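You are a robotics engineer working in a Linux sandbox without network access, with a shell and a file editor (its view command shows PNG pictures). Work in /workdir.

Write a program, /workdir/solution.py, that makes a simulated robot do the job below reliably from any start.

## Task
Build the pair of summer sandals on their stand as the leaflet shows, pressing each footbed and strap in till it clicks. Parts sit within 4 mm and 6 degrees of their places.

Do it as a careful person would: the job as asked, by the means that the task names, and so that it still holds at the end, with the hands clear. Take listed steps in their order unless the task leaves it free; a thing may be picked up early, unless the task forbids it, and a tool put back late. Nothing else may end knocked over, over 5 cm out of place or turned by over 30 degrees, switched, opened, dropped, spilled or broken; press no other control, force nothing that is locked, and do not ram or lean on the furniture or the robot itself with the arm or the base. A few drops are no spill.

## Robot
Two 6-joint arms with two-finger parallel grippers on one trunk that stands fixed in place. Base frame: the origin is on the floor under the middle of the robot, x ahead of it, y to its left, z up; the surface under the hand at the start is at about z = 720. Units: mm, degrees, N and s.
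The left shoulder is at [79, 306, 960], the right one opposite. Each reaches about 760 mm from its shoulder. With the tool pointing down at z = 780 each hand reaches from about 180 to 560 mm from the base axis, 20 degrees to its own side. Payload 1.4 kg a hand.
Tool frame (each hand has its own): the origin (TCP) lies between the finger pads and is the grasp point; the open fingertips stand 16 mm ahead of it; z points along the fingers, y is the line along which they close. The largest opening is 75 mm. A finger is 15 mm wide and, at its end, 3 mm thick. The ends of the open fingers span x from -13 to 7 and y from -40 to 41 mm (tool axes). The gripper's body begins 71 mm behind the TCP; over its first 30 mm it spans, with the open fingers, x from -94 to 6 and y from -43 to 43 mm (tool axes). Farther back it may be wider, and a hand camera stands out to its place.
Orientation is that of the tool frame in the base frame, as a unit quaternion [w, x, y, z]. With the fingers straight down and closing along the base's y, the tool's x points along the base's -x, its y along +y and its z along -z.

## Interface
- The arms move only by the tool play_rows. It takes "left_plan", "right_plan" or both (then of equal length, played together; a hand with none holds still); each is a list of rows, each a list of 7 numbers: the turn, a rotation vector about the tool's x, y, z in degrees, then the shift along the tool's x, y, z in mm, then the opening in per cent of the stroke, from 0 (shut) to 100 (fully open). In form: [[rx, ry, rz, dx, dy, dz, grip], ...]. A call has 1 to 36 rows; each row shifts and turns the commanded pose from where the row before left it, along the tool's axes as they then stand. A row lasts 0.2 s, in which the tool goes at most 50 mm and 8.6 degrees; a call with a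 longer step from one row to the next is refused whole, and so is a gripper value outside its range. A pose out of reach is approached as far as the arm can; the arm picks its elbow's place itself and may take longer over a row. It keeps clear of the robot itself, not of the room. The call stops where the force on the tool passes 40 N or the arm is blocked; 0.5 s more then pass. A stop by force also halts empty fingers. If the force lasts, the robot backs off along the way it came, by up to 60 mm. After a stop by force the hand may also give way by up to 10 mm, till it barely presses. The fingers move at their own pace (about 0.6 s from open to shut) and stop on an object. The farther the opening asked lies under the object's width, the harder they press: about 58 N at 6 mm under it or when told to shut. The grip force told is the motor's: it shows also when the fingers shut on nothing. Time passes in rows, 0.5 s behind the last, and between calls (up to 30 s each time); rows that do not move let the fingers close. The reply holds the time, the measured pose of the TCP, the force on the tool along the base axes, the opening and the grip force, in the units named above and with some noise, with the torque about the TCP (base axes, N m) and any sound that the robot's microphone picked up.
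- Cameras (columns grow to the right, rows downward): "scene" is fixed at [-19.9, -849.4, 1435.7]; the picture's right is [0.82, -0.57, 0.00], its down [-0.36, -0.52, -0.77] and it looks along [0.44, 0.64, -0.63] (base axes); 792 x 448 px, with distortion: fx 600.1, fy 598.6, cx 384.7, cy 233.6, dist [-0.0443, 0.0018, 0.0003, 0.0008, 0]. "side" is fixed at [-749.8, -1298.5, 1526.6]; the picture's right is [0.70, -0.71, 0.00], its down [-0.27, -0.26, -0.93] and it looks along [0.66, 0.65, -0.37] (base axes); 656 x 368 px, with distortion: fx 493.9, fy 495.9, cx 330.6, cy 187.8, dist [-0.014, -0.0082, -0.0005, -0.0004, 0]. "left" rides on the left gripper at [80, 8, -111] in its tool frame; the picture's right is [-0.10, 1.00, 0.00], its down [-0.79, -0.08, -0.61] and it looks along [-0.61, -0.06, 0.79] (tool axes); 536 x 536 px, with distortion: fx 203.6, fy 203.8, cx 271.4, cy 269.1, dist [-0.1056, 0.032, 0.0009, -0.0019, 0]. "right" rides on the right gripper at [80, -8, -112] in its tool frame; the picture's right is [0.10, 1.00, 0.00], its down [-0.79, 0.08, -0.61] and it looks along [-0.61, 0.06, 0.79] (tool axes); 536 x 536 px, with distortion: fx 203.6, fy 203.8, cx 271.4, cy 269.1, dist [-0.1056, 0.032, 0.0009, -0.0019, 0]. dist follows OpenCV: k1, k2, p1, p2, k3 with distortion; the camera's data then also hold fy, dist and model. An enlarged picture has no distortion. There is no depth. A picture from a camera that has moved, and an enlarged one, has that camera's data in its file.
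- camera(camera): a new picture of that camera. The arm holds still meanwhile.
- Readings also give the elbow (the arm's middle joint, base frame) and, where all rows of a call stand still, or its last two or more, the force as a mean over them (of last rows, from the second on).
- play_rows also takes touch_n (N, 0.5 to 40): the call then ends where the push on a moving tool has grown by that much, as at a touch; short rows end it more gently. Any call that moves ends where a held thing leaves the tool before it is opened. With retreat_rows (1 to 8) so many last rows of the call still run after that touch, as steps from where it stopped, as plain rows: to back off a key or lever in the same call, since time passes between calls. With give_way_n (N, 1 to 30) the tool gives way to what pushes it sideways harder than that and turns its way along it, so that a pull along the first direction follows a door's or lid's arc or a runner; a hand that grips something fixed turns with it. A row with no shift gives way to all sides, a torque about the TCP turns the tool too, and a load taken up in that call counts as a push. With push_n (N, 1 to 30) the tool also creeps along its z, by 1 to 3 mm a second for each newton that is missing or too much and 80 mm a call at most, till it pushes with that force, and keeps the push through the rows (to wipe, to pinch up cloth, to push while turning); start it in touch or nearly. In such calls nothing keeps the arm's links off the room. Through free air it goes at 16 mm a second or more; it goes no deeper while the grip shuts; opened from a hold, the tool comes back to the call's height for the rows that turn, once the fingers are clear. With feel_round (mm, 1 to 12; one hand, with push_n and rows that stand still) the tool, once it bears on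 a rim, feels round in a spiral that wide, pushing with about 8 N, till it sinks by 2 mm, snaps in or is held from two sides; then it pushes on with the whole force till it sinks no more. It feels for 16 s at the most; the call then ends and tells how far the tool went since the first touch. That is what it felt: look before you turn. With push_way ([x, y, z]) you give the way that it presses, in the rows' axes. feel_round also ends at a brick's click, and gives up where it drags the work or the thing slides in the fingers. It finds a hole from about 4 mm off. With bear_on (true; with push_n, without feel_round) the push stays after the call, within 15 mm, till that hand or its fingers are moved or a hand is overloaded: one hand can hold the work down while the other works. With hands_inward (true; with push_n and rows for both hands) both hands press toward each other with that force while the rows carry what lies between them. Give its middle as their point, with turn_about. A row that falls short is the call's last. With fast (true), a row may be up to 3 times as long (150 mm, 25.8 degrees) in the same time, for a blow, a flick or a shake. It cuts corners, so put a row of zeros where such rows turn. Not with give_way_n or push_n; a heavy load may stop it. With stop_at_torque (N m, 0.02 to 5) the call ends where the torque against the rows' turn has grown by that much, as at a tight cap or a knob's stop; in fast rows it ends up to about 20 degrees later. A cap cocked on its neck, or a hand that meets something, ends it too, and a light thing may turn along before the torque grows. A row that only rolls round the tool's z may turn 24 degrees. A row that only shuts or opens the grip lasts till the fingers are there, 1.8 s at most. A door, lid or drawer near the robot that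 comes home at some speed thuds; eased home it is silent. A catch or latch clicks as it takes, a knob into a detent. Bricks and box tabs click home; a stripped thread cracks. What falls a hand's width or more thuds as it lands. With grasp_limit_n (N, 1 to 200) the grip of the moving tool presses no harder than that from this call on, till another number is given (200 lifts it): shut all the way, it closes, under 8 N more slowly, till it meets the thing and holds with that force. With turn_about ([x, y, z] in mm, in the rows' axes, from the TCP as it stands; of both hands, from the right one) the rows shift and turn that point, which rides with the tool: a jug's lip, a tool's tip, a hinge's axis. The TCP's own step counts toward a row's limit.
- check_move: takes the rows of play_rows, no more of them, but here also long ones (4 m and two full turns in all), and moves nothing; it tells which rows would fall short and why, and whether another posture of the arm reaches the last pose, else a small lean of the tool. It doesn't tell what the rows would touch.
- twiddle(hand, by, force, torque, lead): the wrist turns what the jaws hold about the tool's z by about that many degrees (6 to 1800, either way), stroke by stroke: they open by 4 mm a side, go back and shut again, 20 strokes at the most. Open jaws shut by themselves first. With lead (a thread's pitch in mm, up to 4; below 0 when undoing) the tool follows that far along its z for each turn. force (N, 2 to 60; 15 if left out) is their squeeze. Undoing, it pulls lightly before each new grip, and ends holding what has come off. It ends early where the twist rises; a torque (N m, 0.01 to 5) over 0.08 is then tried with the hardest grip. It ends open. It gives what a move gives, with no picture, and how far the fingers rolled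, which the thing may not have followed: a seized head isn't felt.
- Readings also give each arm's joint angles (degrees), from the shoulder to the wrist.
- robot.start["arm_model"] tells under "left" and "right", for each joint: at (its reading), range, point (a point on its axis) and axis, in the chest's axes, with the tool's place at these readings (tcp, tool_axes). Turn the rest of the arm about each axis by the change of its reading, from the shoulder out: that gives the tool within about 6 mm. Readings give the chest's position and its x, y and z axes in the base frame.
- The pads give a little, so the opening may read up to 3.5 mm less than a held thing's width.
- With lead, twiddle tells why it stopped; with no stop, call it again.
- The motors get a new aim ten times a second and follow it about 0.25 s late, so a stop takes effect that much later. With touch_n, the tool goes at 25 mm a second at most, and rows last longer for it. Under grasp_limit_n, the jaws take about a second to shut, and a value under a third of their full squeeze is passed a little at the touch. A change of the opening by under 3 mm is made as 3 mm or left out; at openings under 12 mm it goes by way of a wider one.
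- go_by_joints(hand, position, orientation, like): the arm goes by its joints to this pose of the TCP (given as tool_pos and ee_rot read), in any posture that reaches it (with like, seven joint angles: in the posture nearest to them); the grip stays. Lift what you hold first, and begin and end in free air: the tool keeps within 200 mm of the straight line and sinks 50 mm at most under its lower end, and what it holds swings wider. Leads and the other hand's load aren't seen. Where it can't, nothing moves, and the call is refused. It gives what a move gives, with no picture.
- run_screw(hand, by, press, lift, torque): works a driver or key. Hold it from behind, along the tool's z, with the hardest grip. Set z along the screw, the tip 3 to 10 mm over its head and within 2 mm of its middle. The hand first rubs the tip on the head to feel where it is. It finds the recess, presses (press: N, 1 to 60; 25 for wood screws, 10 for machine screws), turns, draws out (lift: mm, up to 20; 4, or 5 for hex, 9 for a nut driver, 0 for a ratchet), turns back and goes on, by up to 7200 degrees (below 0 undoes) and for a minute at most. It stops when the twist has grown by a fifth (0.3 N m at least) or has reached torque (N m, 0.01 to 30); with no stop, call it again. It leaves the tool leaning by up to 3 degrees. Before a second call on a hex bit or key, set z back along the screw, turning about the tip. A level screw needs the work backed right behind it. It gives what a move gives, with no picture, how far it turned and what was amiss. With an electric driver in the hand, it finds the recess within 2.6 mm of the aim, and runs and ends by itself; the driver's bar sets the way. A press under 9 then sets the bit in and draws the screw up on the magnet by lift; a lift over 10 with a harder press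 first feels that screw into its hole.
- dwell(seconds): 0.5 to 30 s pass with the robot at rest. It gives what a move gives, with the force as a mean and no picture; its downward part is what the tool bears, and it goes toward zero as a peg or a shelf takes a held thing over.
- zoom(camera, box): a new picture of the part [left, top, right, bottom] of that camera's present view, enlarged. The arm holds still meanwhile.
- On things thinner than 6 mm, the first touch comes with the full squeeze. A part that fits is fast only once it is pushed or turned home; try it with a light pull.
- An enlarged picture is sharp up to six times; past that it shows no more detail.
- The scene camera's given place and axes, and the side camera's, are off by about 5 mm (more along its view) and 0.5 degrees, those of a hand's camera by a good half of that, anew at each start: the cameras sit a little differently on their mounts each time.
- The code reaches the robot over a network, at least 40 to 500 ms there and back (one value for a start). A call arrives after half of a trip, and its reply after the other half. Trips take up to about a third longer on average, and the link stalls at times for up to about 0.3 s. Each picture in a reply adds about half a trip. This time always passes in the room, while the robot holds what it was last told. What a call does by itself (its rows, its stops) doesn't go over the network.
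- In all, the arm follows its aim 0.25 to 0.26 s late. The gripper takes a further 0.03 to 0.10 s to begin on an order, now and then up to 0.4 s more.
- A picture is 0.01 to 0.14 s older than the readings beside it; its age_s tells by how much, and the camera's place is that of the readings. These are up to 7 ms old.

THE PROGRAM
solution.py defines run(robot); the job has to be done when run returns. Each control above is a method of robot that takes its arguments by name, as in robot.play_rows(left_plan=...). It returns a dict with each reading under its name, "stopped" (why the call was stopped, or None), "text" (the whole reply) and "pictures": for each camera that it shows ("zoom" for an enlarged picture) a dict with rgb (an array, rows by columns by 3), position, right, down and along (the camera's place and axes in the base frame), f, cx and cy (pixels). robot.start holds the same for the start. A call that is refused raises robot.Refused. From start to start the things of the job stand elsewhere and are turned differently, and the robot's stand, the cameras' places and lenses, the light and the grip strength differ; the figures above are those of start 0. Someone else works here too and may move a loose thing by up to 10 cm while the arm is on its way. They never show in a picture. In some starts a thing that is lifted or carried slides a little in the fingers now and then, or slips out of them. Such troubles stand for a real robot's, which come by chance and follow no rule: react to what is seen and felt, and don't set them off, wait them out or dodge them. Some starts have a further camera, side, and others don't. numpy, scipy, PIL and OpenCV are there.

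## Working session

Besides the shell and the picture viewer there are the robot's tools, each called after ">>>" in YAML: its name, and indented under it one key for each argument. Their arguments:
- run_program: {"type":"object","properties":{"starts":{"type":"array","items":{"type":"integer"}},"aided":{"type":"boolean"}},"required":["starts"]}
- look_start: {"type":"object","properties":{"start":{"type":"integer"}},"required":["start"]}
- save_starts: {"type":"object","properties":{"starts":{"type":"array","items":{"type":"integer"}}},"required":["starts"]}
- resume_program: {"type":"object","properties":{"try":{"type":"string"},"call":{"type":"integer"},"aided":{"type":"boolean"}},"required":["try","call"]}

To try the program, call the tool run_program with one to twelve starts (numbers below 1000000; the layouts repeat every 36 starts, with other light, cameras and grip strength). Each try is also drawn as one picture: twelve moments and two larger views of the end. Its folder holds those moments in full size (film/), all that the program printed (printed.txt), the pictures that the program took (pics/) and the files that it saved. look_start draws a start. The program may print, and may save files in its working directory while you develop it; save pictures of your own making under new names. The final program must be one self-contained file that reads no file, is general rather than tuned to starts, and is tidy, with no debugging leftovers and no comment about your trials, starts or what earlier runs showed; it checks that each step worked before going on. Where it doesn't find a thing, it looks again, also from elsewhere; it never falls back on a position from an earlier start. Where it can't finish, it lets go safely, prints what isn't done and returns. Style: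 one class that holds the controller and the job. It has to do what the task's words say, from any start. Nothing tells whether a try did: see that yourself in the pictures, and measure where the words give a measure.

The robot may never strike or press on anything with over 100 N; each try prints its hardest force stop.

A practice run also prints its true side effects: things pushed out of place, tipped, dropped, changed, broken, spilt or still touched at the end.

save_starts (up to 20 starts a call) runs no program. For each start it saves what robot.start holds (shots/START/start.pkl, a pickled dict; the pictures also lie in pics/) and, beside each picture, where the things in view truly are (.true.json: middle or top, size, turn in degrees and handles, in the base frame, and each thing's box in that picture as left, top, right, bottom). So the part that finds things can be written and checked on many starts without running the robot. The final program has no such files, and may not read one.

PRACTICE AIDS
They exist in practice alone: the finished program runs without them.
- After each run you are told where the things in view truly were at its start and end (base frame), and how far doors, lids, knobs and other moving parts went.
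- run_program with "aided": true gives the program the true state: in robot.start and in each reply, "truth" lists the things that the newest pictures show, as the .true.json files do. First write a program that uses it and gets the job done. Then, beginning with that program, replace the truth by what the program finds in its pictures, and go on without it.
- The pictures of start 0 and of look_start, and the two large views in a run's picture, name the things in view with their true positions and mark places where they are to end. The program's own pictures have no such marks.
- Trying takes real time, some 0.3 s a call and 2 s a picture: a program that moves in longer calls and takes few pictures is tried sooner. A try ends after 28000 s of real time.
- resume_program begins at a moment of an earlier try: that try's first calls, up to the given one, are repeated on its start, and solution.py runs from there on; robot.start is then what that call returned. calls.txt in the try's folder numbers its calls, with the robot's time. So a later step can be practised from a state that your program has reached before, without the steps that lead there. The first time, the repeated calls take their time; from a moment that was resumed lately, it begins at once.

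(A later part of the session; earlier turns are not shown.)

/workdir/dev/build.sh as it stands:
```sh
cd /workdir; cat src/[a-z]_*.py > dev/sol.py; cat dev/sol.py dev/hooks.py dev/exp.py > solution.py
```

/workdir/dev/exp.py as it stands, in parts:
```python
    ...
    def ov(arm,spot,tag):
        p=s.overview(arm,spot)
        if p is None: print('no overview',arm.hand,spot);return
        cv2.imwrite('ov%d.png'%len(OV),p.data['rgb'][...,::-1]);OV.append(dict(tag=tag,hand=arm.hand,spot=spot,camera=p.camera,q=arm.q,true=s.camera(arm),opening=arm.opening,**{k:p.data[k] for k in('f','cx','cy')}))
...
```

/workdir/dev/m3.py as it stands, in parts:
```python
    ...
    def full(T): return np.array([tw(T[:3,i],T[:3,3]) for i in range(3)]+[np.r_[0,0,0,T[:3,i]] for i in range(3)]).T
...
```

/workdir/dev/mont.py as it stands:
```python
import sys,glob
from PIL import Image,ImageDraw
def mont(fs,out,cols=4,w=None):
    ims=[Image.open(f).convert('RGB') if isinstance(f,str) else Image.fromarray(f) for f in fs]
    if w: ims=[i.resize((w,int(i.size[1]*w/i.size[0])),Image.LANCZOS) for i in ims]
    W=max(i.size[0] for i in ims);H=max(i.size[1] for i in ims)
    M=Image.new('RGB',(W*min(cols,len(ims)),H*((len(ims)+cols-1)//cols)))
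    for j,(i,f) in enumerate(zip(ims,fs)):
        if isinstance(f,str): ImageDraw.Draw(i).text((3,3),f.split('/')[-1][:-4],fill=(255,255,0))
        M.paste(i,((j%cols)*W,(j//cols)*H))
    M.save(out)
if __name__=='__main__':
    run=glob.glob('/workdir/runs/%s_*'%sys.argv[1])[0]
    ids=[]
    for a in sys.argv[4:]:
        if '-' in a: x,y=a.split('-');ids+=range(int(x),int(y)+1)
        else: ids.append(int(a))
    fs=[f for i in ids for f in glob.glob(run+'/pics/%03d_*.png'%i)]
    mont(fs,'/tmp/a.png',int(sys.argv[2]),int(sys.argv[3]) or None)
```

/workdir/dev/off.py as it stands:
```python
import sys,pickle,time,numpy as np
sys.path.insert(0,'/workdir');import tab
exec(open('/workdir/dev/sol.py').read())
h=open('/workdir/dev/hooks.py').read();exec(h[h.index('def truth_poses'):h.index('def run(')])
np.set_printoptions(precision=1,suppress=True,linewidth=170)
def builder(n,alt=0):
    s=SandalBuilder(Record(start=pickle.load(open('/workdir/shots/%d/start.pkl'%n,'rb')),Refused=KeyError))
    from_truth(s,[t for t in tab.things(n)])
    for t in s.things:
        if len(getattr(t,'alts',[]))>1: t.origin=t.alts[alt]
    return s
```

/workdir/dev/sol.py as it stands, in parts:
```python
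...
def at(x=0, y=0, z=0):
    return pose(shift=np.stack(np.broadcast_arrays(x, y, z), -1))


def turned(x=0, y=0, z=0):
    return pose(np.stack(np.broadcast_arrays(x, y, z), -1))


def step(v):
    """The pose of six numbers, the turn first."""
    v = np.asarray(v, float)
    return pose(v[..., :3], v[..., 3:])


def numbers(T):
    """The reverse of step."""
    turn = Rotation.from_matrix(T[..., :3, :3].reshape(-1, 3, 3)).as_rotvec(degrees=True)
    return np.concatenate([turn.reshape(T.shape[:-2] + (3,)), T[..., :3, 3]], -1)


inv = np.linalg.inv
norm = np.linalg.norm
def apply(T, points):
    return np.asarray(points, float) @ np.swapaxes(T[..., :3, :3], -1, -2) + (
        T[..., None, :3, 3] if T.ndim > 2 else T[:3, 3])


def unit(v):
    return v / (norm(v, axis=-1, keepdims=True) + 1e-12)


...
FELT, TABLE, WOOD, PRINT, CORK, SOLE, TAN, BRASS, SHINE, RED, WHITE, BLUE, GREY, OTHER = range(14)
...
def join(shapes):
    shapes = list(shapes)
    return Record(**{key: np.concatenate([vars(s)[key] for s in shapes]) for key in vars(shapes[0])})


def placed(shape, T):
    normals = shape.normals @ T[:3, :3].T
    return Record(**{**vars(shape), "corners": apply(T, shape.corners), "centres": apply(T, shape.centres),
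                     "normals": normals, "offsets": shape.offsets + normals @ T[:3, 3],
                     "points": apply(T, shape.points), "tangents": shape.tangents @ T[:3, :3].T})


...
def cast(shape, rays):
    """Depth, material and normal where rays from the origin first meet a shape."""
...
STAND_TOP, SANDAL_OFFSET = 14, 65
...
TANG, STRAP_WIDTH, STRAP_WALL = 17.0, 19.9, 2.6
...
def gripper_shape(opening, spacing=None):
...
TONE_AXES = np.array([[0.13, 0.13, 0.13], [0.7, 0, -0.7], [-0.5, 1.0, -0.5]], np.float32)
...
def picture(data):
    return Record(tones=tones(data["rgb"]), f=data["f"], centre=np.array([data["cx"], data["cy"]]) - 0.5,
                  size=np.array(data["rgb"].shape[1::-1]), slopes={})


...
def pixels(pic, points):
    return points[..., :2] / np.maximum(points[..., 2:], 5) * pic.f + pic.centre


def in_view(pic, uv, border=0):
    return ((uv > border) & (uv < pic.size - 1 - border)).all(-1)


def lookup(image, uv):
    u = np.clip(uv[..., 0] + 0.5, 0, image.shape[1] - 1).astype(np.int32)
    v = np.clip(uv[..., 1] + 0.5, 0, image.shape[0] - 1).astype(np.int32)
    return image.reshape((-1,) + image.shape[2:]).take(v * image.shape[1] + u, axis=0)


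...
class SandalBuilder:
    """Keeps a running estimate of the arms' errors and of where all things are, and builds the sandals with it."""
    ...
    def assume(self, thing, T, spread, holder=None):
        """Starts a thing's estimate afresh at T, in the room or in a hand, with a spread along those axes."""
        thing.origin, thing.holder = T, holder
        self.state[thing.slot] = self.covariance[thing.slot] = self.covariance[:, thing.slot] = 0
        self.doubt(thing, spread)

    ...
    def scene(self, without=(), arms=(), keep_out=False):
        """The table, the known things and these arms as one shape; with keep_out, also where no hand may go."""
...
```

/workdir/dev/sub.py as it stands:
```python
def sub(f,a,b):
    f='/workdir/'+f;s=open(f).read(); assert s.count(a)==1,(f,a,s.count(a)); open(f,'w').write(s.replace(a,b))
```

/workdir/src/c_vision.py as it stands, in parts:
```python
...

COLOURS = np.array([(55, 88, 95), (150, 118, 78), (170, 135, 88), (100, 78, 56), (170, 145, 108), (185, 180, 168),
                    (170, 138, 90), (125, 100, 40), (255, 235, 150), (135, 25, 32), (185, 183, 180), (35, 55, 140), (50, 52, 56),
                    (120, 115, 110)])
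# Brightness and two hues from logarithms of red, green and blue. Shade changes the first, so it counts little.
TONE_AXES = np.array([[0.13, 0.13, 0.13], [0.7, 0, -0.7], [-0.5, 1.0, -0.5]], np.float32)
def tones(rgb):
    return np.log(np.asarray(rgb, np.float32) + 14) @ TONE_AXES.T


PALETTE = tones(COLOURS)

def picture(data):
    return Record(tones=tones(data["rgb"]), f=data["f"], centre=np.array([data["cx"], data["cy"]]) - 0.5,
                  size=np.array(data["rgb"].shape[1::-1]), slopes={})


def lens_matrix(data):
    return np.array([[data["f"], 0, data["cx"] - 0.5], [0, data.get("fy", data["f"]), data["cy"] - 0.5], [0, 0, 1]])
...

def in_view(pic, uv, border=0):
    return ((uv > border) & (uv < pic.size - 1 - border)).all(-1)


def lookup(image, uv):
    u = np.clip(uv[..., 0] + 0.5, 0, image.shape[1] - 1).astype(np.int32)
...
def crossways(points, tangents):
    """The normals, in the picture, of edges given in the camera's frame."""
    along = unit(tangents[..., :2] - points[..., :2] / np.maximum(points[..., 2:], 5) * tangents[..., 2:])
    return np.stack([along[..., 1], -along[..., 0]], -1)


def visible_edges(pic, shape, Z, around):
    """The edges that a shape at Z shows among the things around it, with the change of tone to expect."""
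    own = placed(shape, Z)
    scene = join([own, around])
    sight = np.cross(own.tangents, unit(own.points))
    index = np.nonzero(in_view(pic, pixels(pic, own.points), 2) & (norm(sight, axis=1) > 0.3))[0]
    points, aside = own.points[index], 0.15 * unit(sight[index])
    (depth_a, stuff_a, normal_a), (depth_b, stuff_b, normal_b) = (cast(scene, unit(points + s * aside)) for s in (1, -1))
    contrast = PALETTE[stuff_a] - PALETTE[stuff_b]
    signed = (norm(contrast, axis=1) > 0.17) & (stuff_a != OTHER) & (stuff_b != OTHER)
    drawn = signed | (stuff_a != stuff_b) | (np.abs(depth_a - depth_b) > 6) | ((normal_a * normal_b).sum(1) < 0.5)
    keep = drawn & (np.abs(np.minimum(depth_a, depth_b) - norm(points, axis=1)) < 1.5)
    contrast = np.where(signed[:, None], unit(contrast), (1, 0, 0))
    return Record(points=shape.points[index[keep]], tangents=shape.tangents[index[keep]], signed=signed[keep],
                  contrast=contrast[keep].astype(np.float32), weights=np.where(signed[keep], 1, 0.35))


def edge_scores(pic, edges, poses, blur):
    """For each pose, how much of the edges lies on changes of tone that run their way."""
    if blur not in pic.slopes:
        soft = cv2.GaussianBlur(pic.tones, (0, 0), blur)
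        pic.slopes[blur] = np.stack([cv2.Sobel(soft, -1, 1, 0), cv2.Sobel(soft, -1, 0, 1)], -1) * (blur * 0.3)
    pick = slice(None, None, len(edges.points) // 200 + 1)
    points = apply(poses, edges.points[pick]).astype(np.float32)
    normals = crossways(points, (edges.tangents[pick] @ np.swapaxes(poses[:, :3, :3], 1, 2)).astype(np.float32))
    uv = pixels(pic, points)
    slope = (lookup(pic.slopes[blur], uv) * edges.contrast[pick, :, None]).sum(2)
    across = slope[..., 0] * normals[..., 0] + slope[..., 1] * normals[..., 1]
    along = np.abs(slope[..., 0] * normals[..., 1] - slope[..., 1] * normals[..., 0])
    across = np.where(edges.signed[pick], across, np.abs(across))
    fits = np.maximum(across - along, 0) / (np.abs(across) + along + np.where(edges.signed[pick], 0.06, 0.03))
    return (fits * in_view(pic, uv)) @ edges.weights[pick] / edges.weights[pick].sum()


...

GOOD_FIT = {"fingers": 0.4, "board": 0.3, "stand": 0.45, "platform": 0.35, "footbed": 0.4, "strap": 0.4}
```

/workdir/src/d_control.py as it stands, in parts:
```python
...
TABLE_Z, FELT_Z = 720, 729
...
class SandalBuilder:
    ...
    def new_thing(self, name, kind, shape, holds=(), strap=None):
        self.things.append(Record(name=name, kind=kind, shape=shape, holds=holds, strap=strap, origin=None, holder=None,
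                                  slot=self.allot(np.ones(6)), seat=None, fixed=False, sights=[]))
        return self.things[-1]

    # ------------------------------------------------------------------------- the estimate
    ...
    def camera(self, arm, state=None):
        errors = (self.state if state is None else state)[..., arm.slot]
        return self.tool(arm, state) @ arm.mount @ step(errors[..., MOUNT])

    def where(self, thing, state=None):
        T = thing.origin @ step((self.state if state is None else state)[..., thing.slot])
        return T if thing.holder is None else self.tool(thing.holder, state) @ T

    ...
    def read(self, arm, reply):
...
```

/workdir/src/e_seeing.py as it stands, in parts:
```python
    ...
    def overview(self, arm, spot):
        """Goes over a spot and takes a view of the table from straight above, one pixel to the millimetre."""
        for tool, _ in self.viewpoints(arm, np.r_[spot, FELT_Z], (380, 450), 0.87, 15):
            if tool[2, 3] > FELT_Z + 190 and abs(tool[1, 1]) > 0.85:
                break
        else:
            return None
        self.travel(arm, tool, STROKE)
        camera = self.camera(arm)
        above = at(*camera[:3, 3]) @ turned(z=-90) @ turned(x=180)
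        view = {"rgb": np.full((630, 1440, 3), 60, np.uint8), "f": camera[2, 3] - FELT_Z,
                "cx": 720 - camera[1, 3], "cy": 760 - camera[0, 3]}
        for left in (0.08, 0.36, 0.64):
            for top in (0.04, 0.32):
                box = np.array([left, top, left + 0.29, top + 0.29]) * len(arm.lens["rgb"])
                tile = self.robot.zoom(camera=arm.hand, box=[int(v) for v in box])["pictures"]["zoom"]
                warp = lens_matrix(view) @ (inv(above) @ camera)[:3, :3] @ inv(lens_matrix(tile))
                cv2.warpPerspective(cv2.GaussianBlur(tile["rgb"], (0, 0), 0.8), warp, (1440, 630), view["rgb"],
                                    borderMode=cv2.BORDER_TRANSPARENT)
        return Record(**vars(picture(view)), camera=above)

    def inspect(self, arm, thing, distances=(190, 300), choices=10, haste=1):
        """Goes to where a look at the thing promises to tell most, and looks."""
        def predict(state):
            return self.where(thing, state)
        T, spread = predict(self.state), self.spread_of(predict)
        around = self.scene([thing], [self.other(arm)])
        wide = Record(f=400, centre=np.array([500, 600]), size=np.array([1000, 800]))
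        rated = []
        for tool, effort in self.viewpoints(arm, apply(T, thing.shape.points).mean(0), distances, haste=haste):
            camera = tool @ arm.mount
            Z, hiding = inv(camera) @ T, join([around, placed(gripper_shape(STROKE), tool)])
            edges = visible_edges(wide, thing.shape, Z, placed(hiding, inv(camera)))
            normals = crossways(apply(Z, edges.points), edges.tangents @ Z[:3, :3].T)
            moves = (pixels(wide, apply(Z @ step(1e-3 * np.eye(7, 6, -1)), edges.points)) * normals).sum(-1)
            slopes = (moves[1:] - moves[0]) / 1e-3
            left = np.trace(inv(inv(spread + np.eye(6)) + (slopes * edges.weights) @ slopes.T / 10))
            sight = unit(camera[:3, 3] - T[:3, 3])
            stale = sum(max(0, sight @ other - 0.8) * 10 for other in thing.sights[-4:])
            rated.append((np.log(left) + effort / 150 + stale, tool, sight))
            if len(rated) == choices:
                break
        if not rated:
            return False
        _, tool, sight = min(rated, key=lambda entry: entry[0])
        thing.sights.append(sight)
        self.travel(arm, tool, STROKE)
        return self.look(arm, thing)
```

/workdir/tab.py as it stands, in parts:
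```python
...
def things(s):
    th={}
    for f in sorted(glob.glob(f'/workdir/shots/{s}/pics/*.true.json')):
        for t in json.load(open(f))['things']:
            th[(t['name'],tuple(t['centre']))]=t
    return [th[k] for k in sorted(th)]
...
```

View /tmp/a.png

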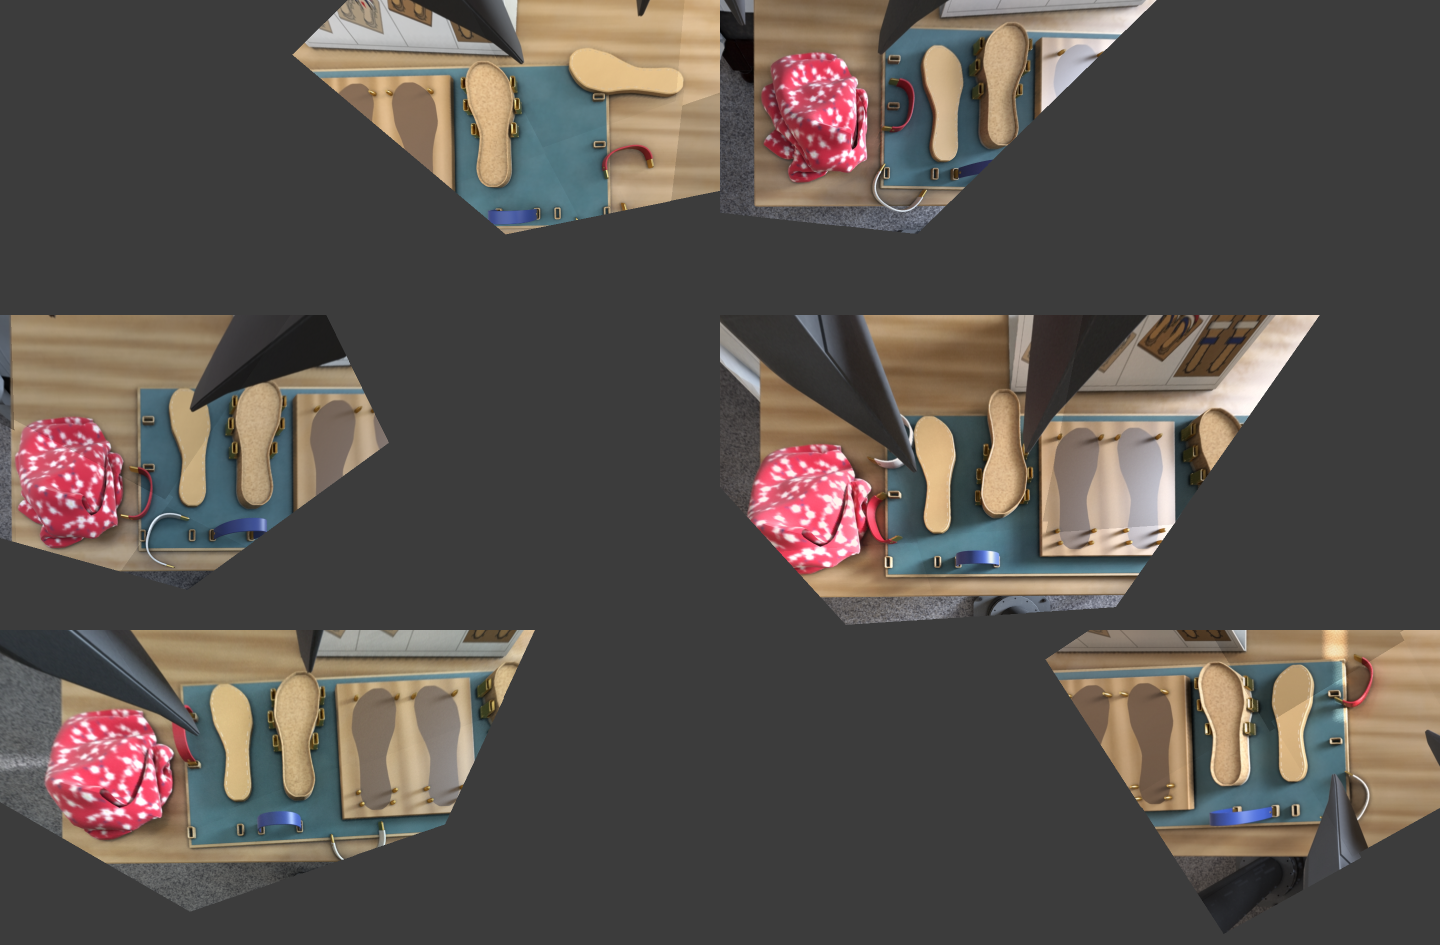

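```bash
cd /workdir/dev; cat > dv.py <<'EOF'
from off import *
import glob
def load(d):
    n=int(d.split('start')[1]);D=pickle.load(open(d+'/ov.pkl','rb'))
    s=SandalBuilder(Record(start=pickle.load(open('/workdir/shots/%d/start.pkl'%(n%36),'rb')),Refused=KeyError))
    for t,(name,T,q) in zip(s.things,D['things']):
        if T is not None: s.assume(t,T,np.zeros(6))
    b=[t for t in D['truth'] if 'board' in t['name']]
    for i,o in enumerate(D['ov']):
        o['rgb']=cv2.imread(d+'/ov%d.png'%i)[...,::-1].copy()
    return s,D
DIRS=sorted(glob.glob('/workdir/runs/01[45]_*'))
EOF
cat > pal.py <<'EOF'
from dv import *
names='FELT, TABLE, WOOD, PRINT, CORK, SOLE, TAN, BRASS, SHINE, RED, WHITE, BLUE, GREY, OTHER'.split(', ')
import ov
rows=[];rng=np.random.default_rng(0)
for d in DIRS+glob.glob('/workdir/runs/013*'):
    if '013' not in d:
        s,D=load(d)
        for o in D['ov'][1:]:
            pic=picture(o);sc=placed(join([s.scene(),placed(gripper_shape(o['opening']),o['true']@inv(s.arms[o['hand']=='right'].mount))]),inv(o['camera']))
            P=np.concatenate([sc.centres+rng.normal(size=sc.centres.shape)*k for k in(0,1,2,4,10,30,60,60)])
            uv=pixels(pic,P);ok=in_view(pic,uv,3)&(lookup(o['rgb'],uv)!=60).any(-1)&(np.abs(P[:,2]-pic.f)<130);P=P[ok];uv=uv[ok]
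            m=cast(sc,unit(P))[1];same=np.all([cast(sc,unit(P+x))[1]==m for x in((2.5,0,0),(-2.5,0,0),(0,2.5,0),(0,-2.5,0))],0)
            t=lookup(pic.tones,uv)
            rows.append([np.median(t[same&(m==k)],0) if (same&(m==k)).sum()>5 else [np.nan]*3 for k in range(14)])
R=np.array(rows);np.set_printoptions(precision=2)
import warnings;warnings.simplefilter('ignore')
for k,n in enumerate(names):
    med=np.nanmedian(R[:,k],0);rel=R[:,k]-R[:,0]
    print(n,np.isfinite(R[:,k,0]).sum(),(np.exp(inv(TONE_AXES)@med)-14).round(),'tone',med,'5%',np.nanpercentile(R[:,k],5,0),'95%',np.nanpercentile(R[:,k],95,0),'sd rel felt',np.nanstd(rel,0))
EOF
sh build.sh; python3 pal.py
```

```text
FELT 111 [ 68.  94. 101.] tone [ 1.8  -0.24  0.11] 5% [ 1.68 -0.29  0.08] 95% [ 1.87 -0.18  0.13] sd rel felt [0. 0. 0.]
TABLE 111 [152. 129. 102.] tone [1.93 0.25 0.03] 5% [ 1.78  0.17 -0.01] 95% [2.   0.34 0.06] sd rel felt [0.04 0.04 0.01]
WOOD 110 [163. 139. 106.] tone [1.95 0.27 0.05] 5% [1.74 0.03 0.  ] 95% [2.05 0.31 0.08] sd rel felt [0.1  0.11 0.06]
PRINT 94 [120.  99.  82.] tone [ 1.84  0.23 -0.  ] 5% [ 1.75 -0.02 -0.03] 95% [2.05 0.28 0.02] sd rel felt [0.11 0.1  0.01]
CORK 111 [185. 156. 118.] tone [1.99 0.29 0.05] 5% [1.93 0.23 0.03] 95% [2.06 0.33 0.08] sd rel felt [0.05 0.02 0.01]
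SOLE 2 [91. 74. 52.] tone [1.73 0.33 0.06] 5% [1.71 0.32 0.05] 95% [1.75 0.34 0.07] sd rel felt [0.05 0.01 0.01]
TAN 111 [206. 176. 128.] tone [2.03 0.31 0.07] 5% [1.96 0.22 0.04] 95% [2.08 0.36 0.1 ] sd rel felt [0.05 0.04 0.01]
BRASS 110 [100.  85.  54.] tone [1.76 0.37 0.12] 5% [1.62 0.19 0.04] 95% [1.92 0.64 0.21] sd rel felt [0.09 0.15 0.05]
SHINE 0 [nan nan nan] tone [nan nan nan] 5% [nan nan nan] 95% [nan nan nan] sd rel felt [nan nan nan]
RED 109 [121.  44.  47.] tone [ 1.7   0.56 -0.44] 5% [ 1.51  0.06 -0.63] 95% [1.86 0.68 0.02] sd rel felt [0.13 0.21 0.19]
WHITE 102 [130. 129. 125.] tone [1.93 0.02 0.01] 5% [ 1.77 -0.1  -0.03] 95% [2.15 0.2  0.04] sd rel felt [0.15 0.1  0.06]
BLUE 89 [ 62.  75. 124.] tone [ 1.79 -0.42 -0.14] 5% [ 1.63 -0.55 -0.17] 95% [ 1.93 -0.32 -0.1 ] sd rel felt [0.08 0.06 0.02]
GREY 91 [46. 46. 45.] tone [1.6  0.02 0.  ] 5% [ 1.47 -0.11 -0.03] 95% [1.9  0.13 0.02] sd rel felt [0.14 0.07 0.01]
OTHER 0 [nan nan nan] tone [nan nan nan] 5% [nan nan nan] 95% [nan nan nan] sd rel felt [nan nan nan]
```

```bash
cd /workdir/dev; python3 - <<'EOF'
from sub import sub
f='src/c_vision.py'
s=open('/workdir/'+f).read();a=s.index('COLOURS = ');b=s.index('# Brightness')
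s=s[:a]+'''COLOURS = np.array([(64, 92, 99), (152, 125, 95), (170, 138, 96), (104, 82, 64), (180, 152, 115), (150, 148, 140),
                    (195, 165, 118), (125, 98, 42), (255, 235, 150), (150, 38, 48), (180, 180, 177), (48, 62, 125),
                    (46, 46, 46), (120, 115, 110)])
'''+s[b:]
s=s.replace('''def picture(data):
    return Record(tones=tones(data["rgb"]), f=data["f"], centre=np.array([data["cx"], data["cy"]]) - 0.5,
                  size=np.array(data["rgb"].shape[1::-1]), slopes={})
''','''def picture(data):
    """What is kept of a picture; pure black stands for parts that weren't seen."""
    unseen = cv2.morphologyEx((data["rgb"].max(2) == 0).astype(np.uint8), cv2.MORPH_OPEN, np.ones((9, 9)))
    return Record(tones=tones(data["rgb"]), f=data["f"], centre=np.array([data["cx"], data["cy"]]) - 0.5,
                  seen=np.pad(cv2.dilate(unseen, np.ones((7, 7)))[2:-2, 2:-2] == 0, 2), slopes={})
''')
s=s.replace('''def in_view(pic, uv, border=0):
    return ((uv > border) & (uv < pic.size - 1 - border)).all(-1)


''','')
s=s.replace('in_view(pic, pixels(pic, own.points), 2)','lookup(pic.seen, pixels(pic, own.points))').replace('in_view(pic, uv)','lookup(pic.seen, uv)')
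s=s.replace('''GOOD_FIT = {''','''def likeness(view, material):
    """How well each pixel's colour suits a material."""
    spread = {RED: (0.3, 0.22, 0.22), BLUE: (0.3, 0.16, 0.08), WHITE: (0.25, 0.09, 0.05), FELT: (0.25, 0.1, 0.06)}
    misses = (view.tones - PALETTE[material]) / np.float32(spread.get(material, (0.25, 0.17, 0.08)))
    return np.exp(-0.5 * (misses ** 2).sum(2)) * view.seen


def edge_field(view, blur):
    """The strength and the doubled direction of the edges near each pixel, as complex numbers."""
    soft = cv2.GaussianBlur(view.tones * np.float32([1.6, 1, 1]), (0, 0), 0.8)
    slopes = (cv2.Sobel(soft, -1, 1, 0) + 1j * cv2.Sobel(soft, -1, 0, 1)) / 8 * view.seen[..., None]
    doubled = (slopes ** 2).sum(2)
    parts = cv2.GaussianBlur(np.dstack([doubled.real, doubled.imag, np.abs(doubled)]).astype(np.float32), (0, 0), blur)
    return (parts[..., 0] + 1j * parts[..., 1]) / (parts[..., 2] + 0.0006 / blur)


def proposals(view, thing, region, rng, count=6):
    """Likely poses of a thing in a region of an overview, found by laying its edges on those in the picture."""
    shape, material, thin = thing.shape, thing.material, thing.kind == "strap"
    colour = likeness(view, material)
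    if thin:
        colour = np.maximum(colour - cv2.blur(colour, (45, 45)), 0)
    skin = shape.centres[shape.materials == material]
    rim = np.nonzero(shape.points[:, 2] > (0 if thin else 9))[0]
    rim = rim[np.linspace(0, len(rim) - 1, 48).astype(int)]
    fields = {blur: (edge_field(view, blur), cv2.blur(cv2.dilate(colour, np.ones((size, size))), (size, size)))
              for blur, size in ((3, 7), (2, 5), (1, 3))}

    def scores(poses, blur):
        Z = (inv(view.camera) @ poses).astype(np.float32)
        points = apply(Z, shape.points[rim]).astype(np.float32)
        normals = crossways(points, (shape.tangents[rim] @ np.swapaxes(Z[:, :3, :3], 1, 2)).astype(np.float32))
        agreement = (lookup(fields[blur][0], pixels(view, points)) * (normals[..., 0] - 1j * normals[..., 1]) ** 2).real
        return np.maximum(agreement.mean(1), 0) * lookup(fields[blur][1], pixels(view, apply(Z, skin))).mean(1)

    odds = (np.abs(fields[1][0]) ** 2 * fields[3][1] ** 2 * region).ravel() + 1e-9
    found = []
    for attitude in thing.attitudes:
        v, u = np.unravel_index(np.searchsorted(np.cumsum(odds), rng.random(15000) * odds.sum() * 0.999), colour.shape)
        own = placed(shape, attitude)
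        pick = rng.choice(np.nonzero((np.abs(own.tangents[:, 2]) < 0.3) & (own.points[:, 2] > 9))[0], len(u))
        yaws = (-np.degrees(np.angle(fields[2][0][v, u]) / 2 + np.arctan2(own.tangents[pick, 1], own.tangents[pick, 0]))
                + rng.choice((0, 180), len(u)))
        heights = own.points[pick, 2] + rng.choice(thing.floors, len(u))
        rays = np.c_[(np.c_[u, v] - view.centre) / view.f, np.ones(len(u))] * (view.camera[2, 3] - heights)[:, None]
        poses = at(*apply(view.camera, rays).T) @ turned(z=yaws) @ at(*-own.points[pick].T) @ attitude
        for blur, size, kept in ((3, 1, 150), (3, 0.7, 80), (2, 0.5, 60), (2, 0.3, 40), (1, 0.2, 30), (1, 0, 12)):
            rating = scores(poses, blur)
            best = distinct(poses, rating, kept, 14 + 20 * (1 - size))
            poses, rating = poses[best], rating[best]
            if size:
                jolts = rng.normal(size=(len(poses), 30, 6)) * size * np.r_[thing.wobble, 3.5, 3.5, 2]
                jolts[:, 0] = 0
                centres = at(*poses[:, :3, 3].T)[:, None]
                poses = (centres @ step(jolts) @ inv(centres) @ poses[:, None]).reshape(-1, 4, 4)
        found += zip(rating, poses)
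    return sorted(found, key=lambda entry: -entry[0])[:count]


def distinct(poses, rating, count, gap):
    """The indices of the best rated poses that differ from each other by more than gap."""
    order = np.argsort(-rating)[:3000]
    marks = np.c_[poses[order, :3, 3], 40 * poses[order, :3, 2], 60 * np.abs(poses[order, :3, 0])]
    chosen, free = [], np.ones(len(order), bool)
    while free.any() and len(chosen) < count:
        chosen.append(free.argmax())
        free &= (norm(marks - marks[chosen[-1]], axis=1) > gap) | ((poses[order, :2, 1] @ poses[order[chosen[-1]], :2, 1]) < -0.5)
    return order[chosen]


GOOD_FIT = {''')
open('/workdir/'+f,'w').write(s)
sub('src/e_seeing.py','np.full((630, 1440, 3), 60, np.uint8)','np.zeros((630, 1440, 3), np.uint8)')
sub('src/e_seeing.py','size=np.array([1000, 800]))','seen=np.pad(np.ones((800, 1000), bool), 1))')
sub('src/d_control.py','''        return self.things[-1]
''','''        thing = self.things[-1]
        thing.material = strap.material if strap else {"stand": WOOD, "platform": CORK, "footbed": TAN, "board": FELT}[kind]
        thing.attitudes = [at(z=STRAP_WIDTH / 2) @ turned(x=90), at(z=TANG)] if strap else [np.eye(4)]
        thing.floors = (FELT_Z,) if kind == "stand" else (TABLE_Z + 2, FELT_Z, FELT_Z, FELT_Z + STAND_TOP)
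        thing.wobble = (4, 4, 5) if strap else (0.7, 0.7, 3)
        return thing
''')
sub('dev/dv.py',"[...,::-1].copy()\n","[...,::-1].copy();o['rgb'][cv2.morphologyEx((o['rgb']==60).all(2).astype(np.uint8),cv2.MORPH_OPEN,np.ones((3,3)))>0]=0\n")
EOF
cat > det1.py <<'EOF'
from dv import *
rng=np.random.default_rng(0)
def err(t,T,U):
    p=t.shape.points[::7];a=apply(T,p)
    return min(norm(a-apply(U@k,p),axis=1).mean() for k in ([np.eye(4),turned(z=180)] if t.kind=='strap' else [np.eye(4)]))
stat={}
for d in DIRS[int(sys.argv[1])::int(sys.argv[2])]:
    s,D=load(d);out=[];t0=time.time()
    for i,o in enumerate(D['ov']):
        if i not in (0,1,2,5,6): continue
        view=Record(**vars(picture(o)),camera=o['camera'])
        grip=placed(placed(gripper_shape(o['opening']),o['true']@inv(s.arms[o['hand']=='right'].mount)),inv(o['camera']))
        for name in dict.fromkeys(t.name for t in s.things[1:]):
            if (i==0)!=(name=='stand'): continue
            ts=[t for t in s.things if t.name==name and t.origin is not None];vis=[]
            for t in ts:
                P=apply(inv(view.camera)@s.where(t),t.shape.points)
                v=(lookup(view.seen,pixels(view,P))&(cast(grip,unit(P))[0]>1e3)).mean()
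                if v>.6: vis.append((t,v))
            if not vis: continue
            pr=proposals(view,ts[0],1,rng,8)
            for t,v in vis:
                e=[err(t,T,s.where(t)) for _,T in pr];k=[j for j,x in enumerate(e) if x<(45 if i==0 else 13)]
                stat.setdefault(name.split()[-1] if 'strap' not in name else name,[]).append(k[0] if k else 9)
                if not k or k[0]>1: out.append('%d %s v%.1f rank %s best %.2f emin %.0f;'%(i,name,v,k[:1],pr[0][0],min(e)))
    print(d[-8:],'%.0fs'%(time.time()-t0),*out,flush=True)
for k,v in stat.items(): print(k,np.bincount(v,minlength=10))
EOF
sh build.sh; export OMP_NUM_THREADS=1; (python3 det1.py 0 2 >/tmp/da 2>&1 & python3 det1.py 1 2 >/tmp/db 2>&1; wait); cat /tmp/da /tmp/db
```

```text
4_start0 12s 1 red strap v1.0 rank [] best 0.24 emin 19; 1 right footbed v1.0 rank [] best 0.84 emin 13; 5 left footbed v0.7 rank [] best 0.69 emin 118; 6 red strap v1.0 rank [] best 0.13 emin 23;
5_start1 15s 1 red strap v0.9 rank [] best 0.38 emin 19; 1 blue strap v0.9 rank [5] best 0.17 emin 5; 1 right platform v1.0 rank [] best 0.69 emin 14; 5 left footbed v1.0 rank [] best 0.54 emin 22; 5 blue strap v1.0 rank [5] best 0.11 emin 4; 6 white strap v1.0 rank [] best 0.28 emin 17;
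_start16 16s 2 red strap v1.0 rank [] best 0.23 emin 110; 2 white strap v1.0 rank [] best 0.34 emin 15; 5 red strap v1.0 rank [] best 0.11 emin 22; 5 white strap v1.0 rank [] best 0.16 emin 26; 5 blue strap v1.0 rank [3] best 0.16 emin 7; 5 blue strap v0.8 rank [2] best 0.16 emin 8; 6 white strap v1.0 rank [6] best 0.16 emin 10; 6 right footbed v0.7 rank [] best 0.59 emin 439;
_start22 13s 1 right platform v0.7 rank [2] best 0.38 emin 13; 2 left platform v0.8 rank [] best 0.45 emin 13; 2 white strap v1.0 rank [] best 0.18 emin 17; 2 blue strap v0.9 rank [4] best 0.06 emin 13; 2 right footbed v0.6 rank [] best 0.51 emin 125; 5 white strap v1.0 rank [] best 0.19 emin 23; 6 red strap v0.7 rank [2] best 0.14 emin 9;
_start28 14s 0 stand v1.0 rank [3] best 0.32 emin 14; 1 red strap v1.0 rank [] best 0.28 emin 144; 1 blue strap v1.0 rank [] best 0.13 emin 17; 1 right footbed v0.9 rank [] best 0.74 emin 19; 2 white strap v0.9 rank [] best 0.22 emin 14; 5 blue strap v1.0 rank [] best 0.11 emin 14; 5 blue strap v0.9 rank [3] best 0.11 emin 4; 6 white strap v1.0 rank [] best 0.18 emin 17;
_start33 14s 0 stand v0.9 rank [] best 0.28 emin 216; 1 red strap v0.7 rank [] best 0.26 emin 32; 1 white strap v1.0 rank [3] best 0.18 emin 8; 2 red strap v1.0 rank [] best 0.27 emin 33; 2 blue strap v1.0 rank [] best 0.11 emin 23; 5 red strap v1.0 rank [] best 0.12 emin 13; 5 blue strap v1.0 rank [] best 0.07 emin 14; 6 red strap v1.0 rank [] best 0.25 emin 14;
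5_start5 14s 1 left footbed v0.7 rank [] best 0.60 emin 14; 2 white strap v0.7 rank [] best 0.11 emin 427; 5 red strap v1.0 rank [] best 0.23 emin 14; 5 white strap v1.0 rank [] best 0.16 emin 47;
stand [5 0 0 1 0 0 0 0 0 1]
platform [30  4  1  0  0  0  0  0  0  2]
red strap [ 7  2  1  0  0  0  0  0  0 11]
white strap [11  1  0  1  0  0  1  0  0  9]
blue strap [13  2  1  2  1  2  0  0  0  4]
footbed [23  1  0  0  0  0  0  0  0  7]
_start34 14s 1 red strap v1.0 rank [] best 0.19 emin 14; 2 red strap v1.0 rank [4] best 0.17 emin 12; 5 white strap v1.0 rank [] best 0.15 emin 448; 5 blue strap v1.0 rank [] best 0.11 emin 14; 5 right footbed v0.7 rank [] best 0.70 emin 15; 6 white strap v1.0 rank [] best 0.19 emin 32;
_start11 14s 0 stand v0.9 rank [] best 0.26 emin 202; 1 red strap v0.7 rank [] best 0.24 emin 213; 1 right footbed v1.0 rank [] best 0.88 emin 21; 2 red strap v1.0 rank [] best 0.25 emin 36; 2 right footbed v1.0 rank [] best 0.88 emin 15; 5 red strap v1.0 rank [] best 0.12 emin 20; 5 white strap v1.0 rank [] best 0.15 emin 18; 5 blue strap v1.0 rank [2] best 0.12 emin 8; 5 blue strap v0.8 rank [] best 0.12 emin 19; 6 red strap v1.0 rank [] best 0.22 emin 892; 6 red strap v0.9 rank [] best 0.22 emin 56;
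_start21 15s 1 white strap v1.0 rank [] best 0.24 emin 13; 2 red strap v1.0 rank [] best 0.19 emin 99; 2 right footbed v1.0 rank [] best 0.80 emin 13; 5 red strap v1.0 rank [2] best 0.33 emin 8; 5 red strap v1.0 rank [] best 0.33 emin 17; 5 right footbed v1.0 rank [] best 0.85 emin 25; 6 white strap v1.0 rank [2] best 0.17 emin 9;
_start25 14s 1 white strap v1.0 rank [2] best 0.17 emin 4; 1 right footbed v0.8 rank [] best 0.65 emin 14; 2 blue strap v0.9 rank [] best 0.12 emin 19; 6 red strap v1.0 rank [] best 0.29 emin 14;
_start30 17s 1 left footbed v0.6 rank [] best 0.65 emin 119; 1 white strap v1.0 rank [] best 0.25 emin 15; 1 right platform v1.0 rank [] best 0.71 emin 14; 5 left footbed v0.8 rank [2] best 0.63 emin 6; 5 red strap v0.8 rank [] best 0.15 emin 13; 5 white strap v1.0 rank [] best 0.15 emin 18; 5 blue strap v1.0 rank [] best 0.14 emin 13; 5 blue strap v1.0 rank [2] best 0.14 emin 10; 6 left platform v0.7 rank [] best 0.34 emin 318; 6 white strap v0.7 rank [] best 0.18 emin 626; 6 white strap v1.0 rank [2] best 0.18 emin 9; 6 blue strap v0.9 rank [6] best 0.21 emin 12;
5_start4 16s 1 left footbed v1.0 rank [] best 0.64 emin 186; 1 red strap v0.8 rank [] best 0.20 emin 501; 1 blue strap v0.9 rank [] best 0.15 emin 16; 2 white strap v1.0 rank [] best 0.20 emin 39; 2 blue strap v0.6 rank [] best 0.13 emin 17; 5 left footbed v0.9 rank [] best 0.47 emin 15; 5 red strap v1.0 rank [] best 0.18 emin 18; 5 white strap v1.0 rank [] best 0.15 emin 512; 6 left footbed v1.0 rank [] best 0.71 emin 17; 6 red strap v1.0 rank [] best 0.31 emin 16; 6 white strap v1.0 rank [] best 0.22 emin 14;
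5_start8 15s 1 red strap v1.0 rank [] best 0.26 emin 14; 1 white strap v1.0 rank [] best 0.14 emin 23; 2 white strap v1.0 rank [] best 0.32 emin 14; 5 left platform v1.0 rank [] best 0.64 emin 14; 5 left footbed v0.9 rank [4] best 0.52 emin 5; 5 red strap v1.0 rank [] best 0.18 emin 16; 5 red strap v0.7 rank [] best 0.18 emin 30; 5 blue strap v0.8 rank [] best 0.10 emin 19; 6 red strap v1.0 rank [] best 0.34 emin 24;
stand [6 0 0 0 0 0 0 0 0 1]
platform [34  1  0  0  0  0  0  0  0  3]
red strap [11  1  1  0  1  0  0  0  0 17]
footbed [22  1  1  0  1  0  0  0  0 10]
white strap [ 5  1  3  0  0  0  0  0  0 12]
blue strap [17  0  2  0  0  0  1  0  0  7]
```

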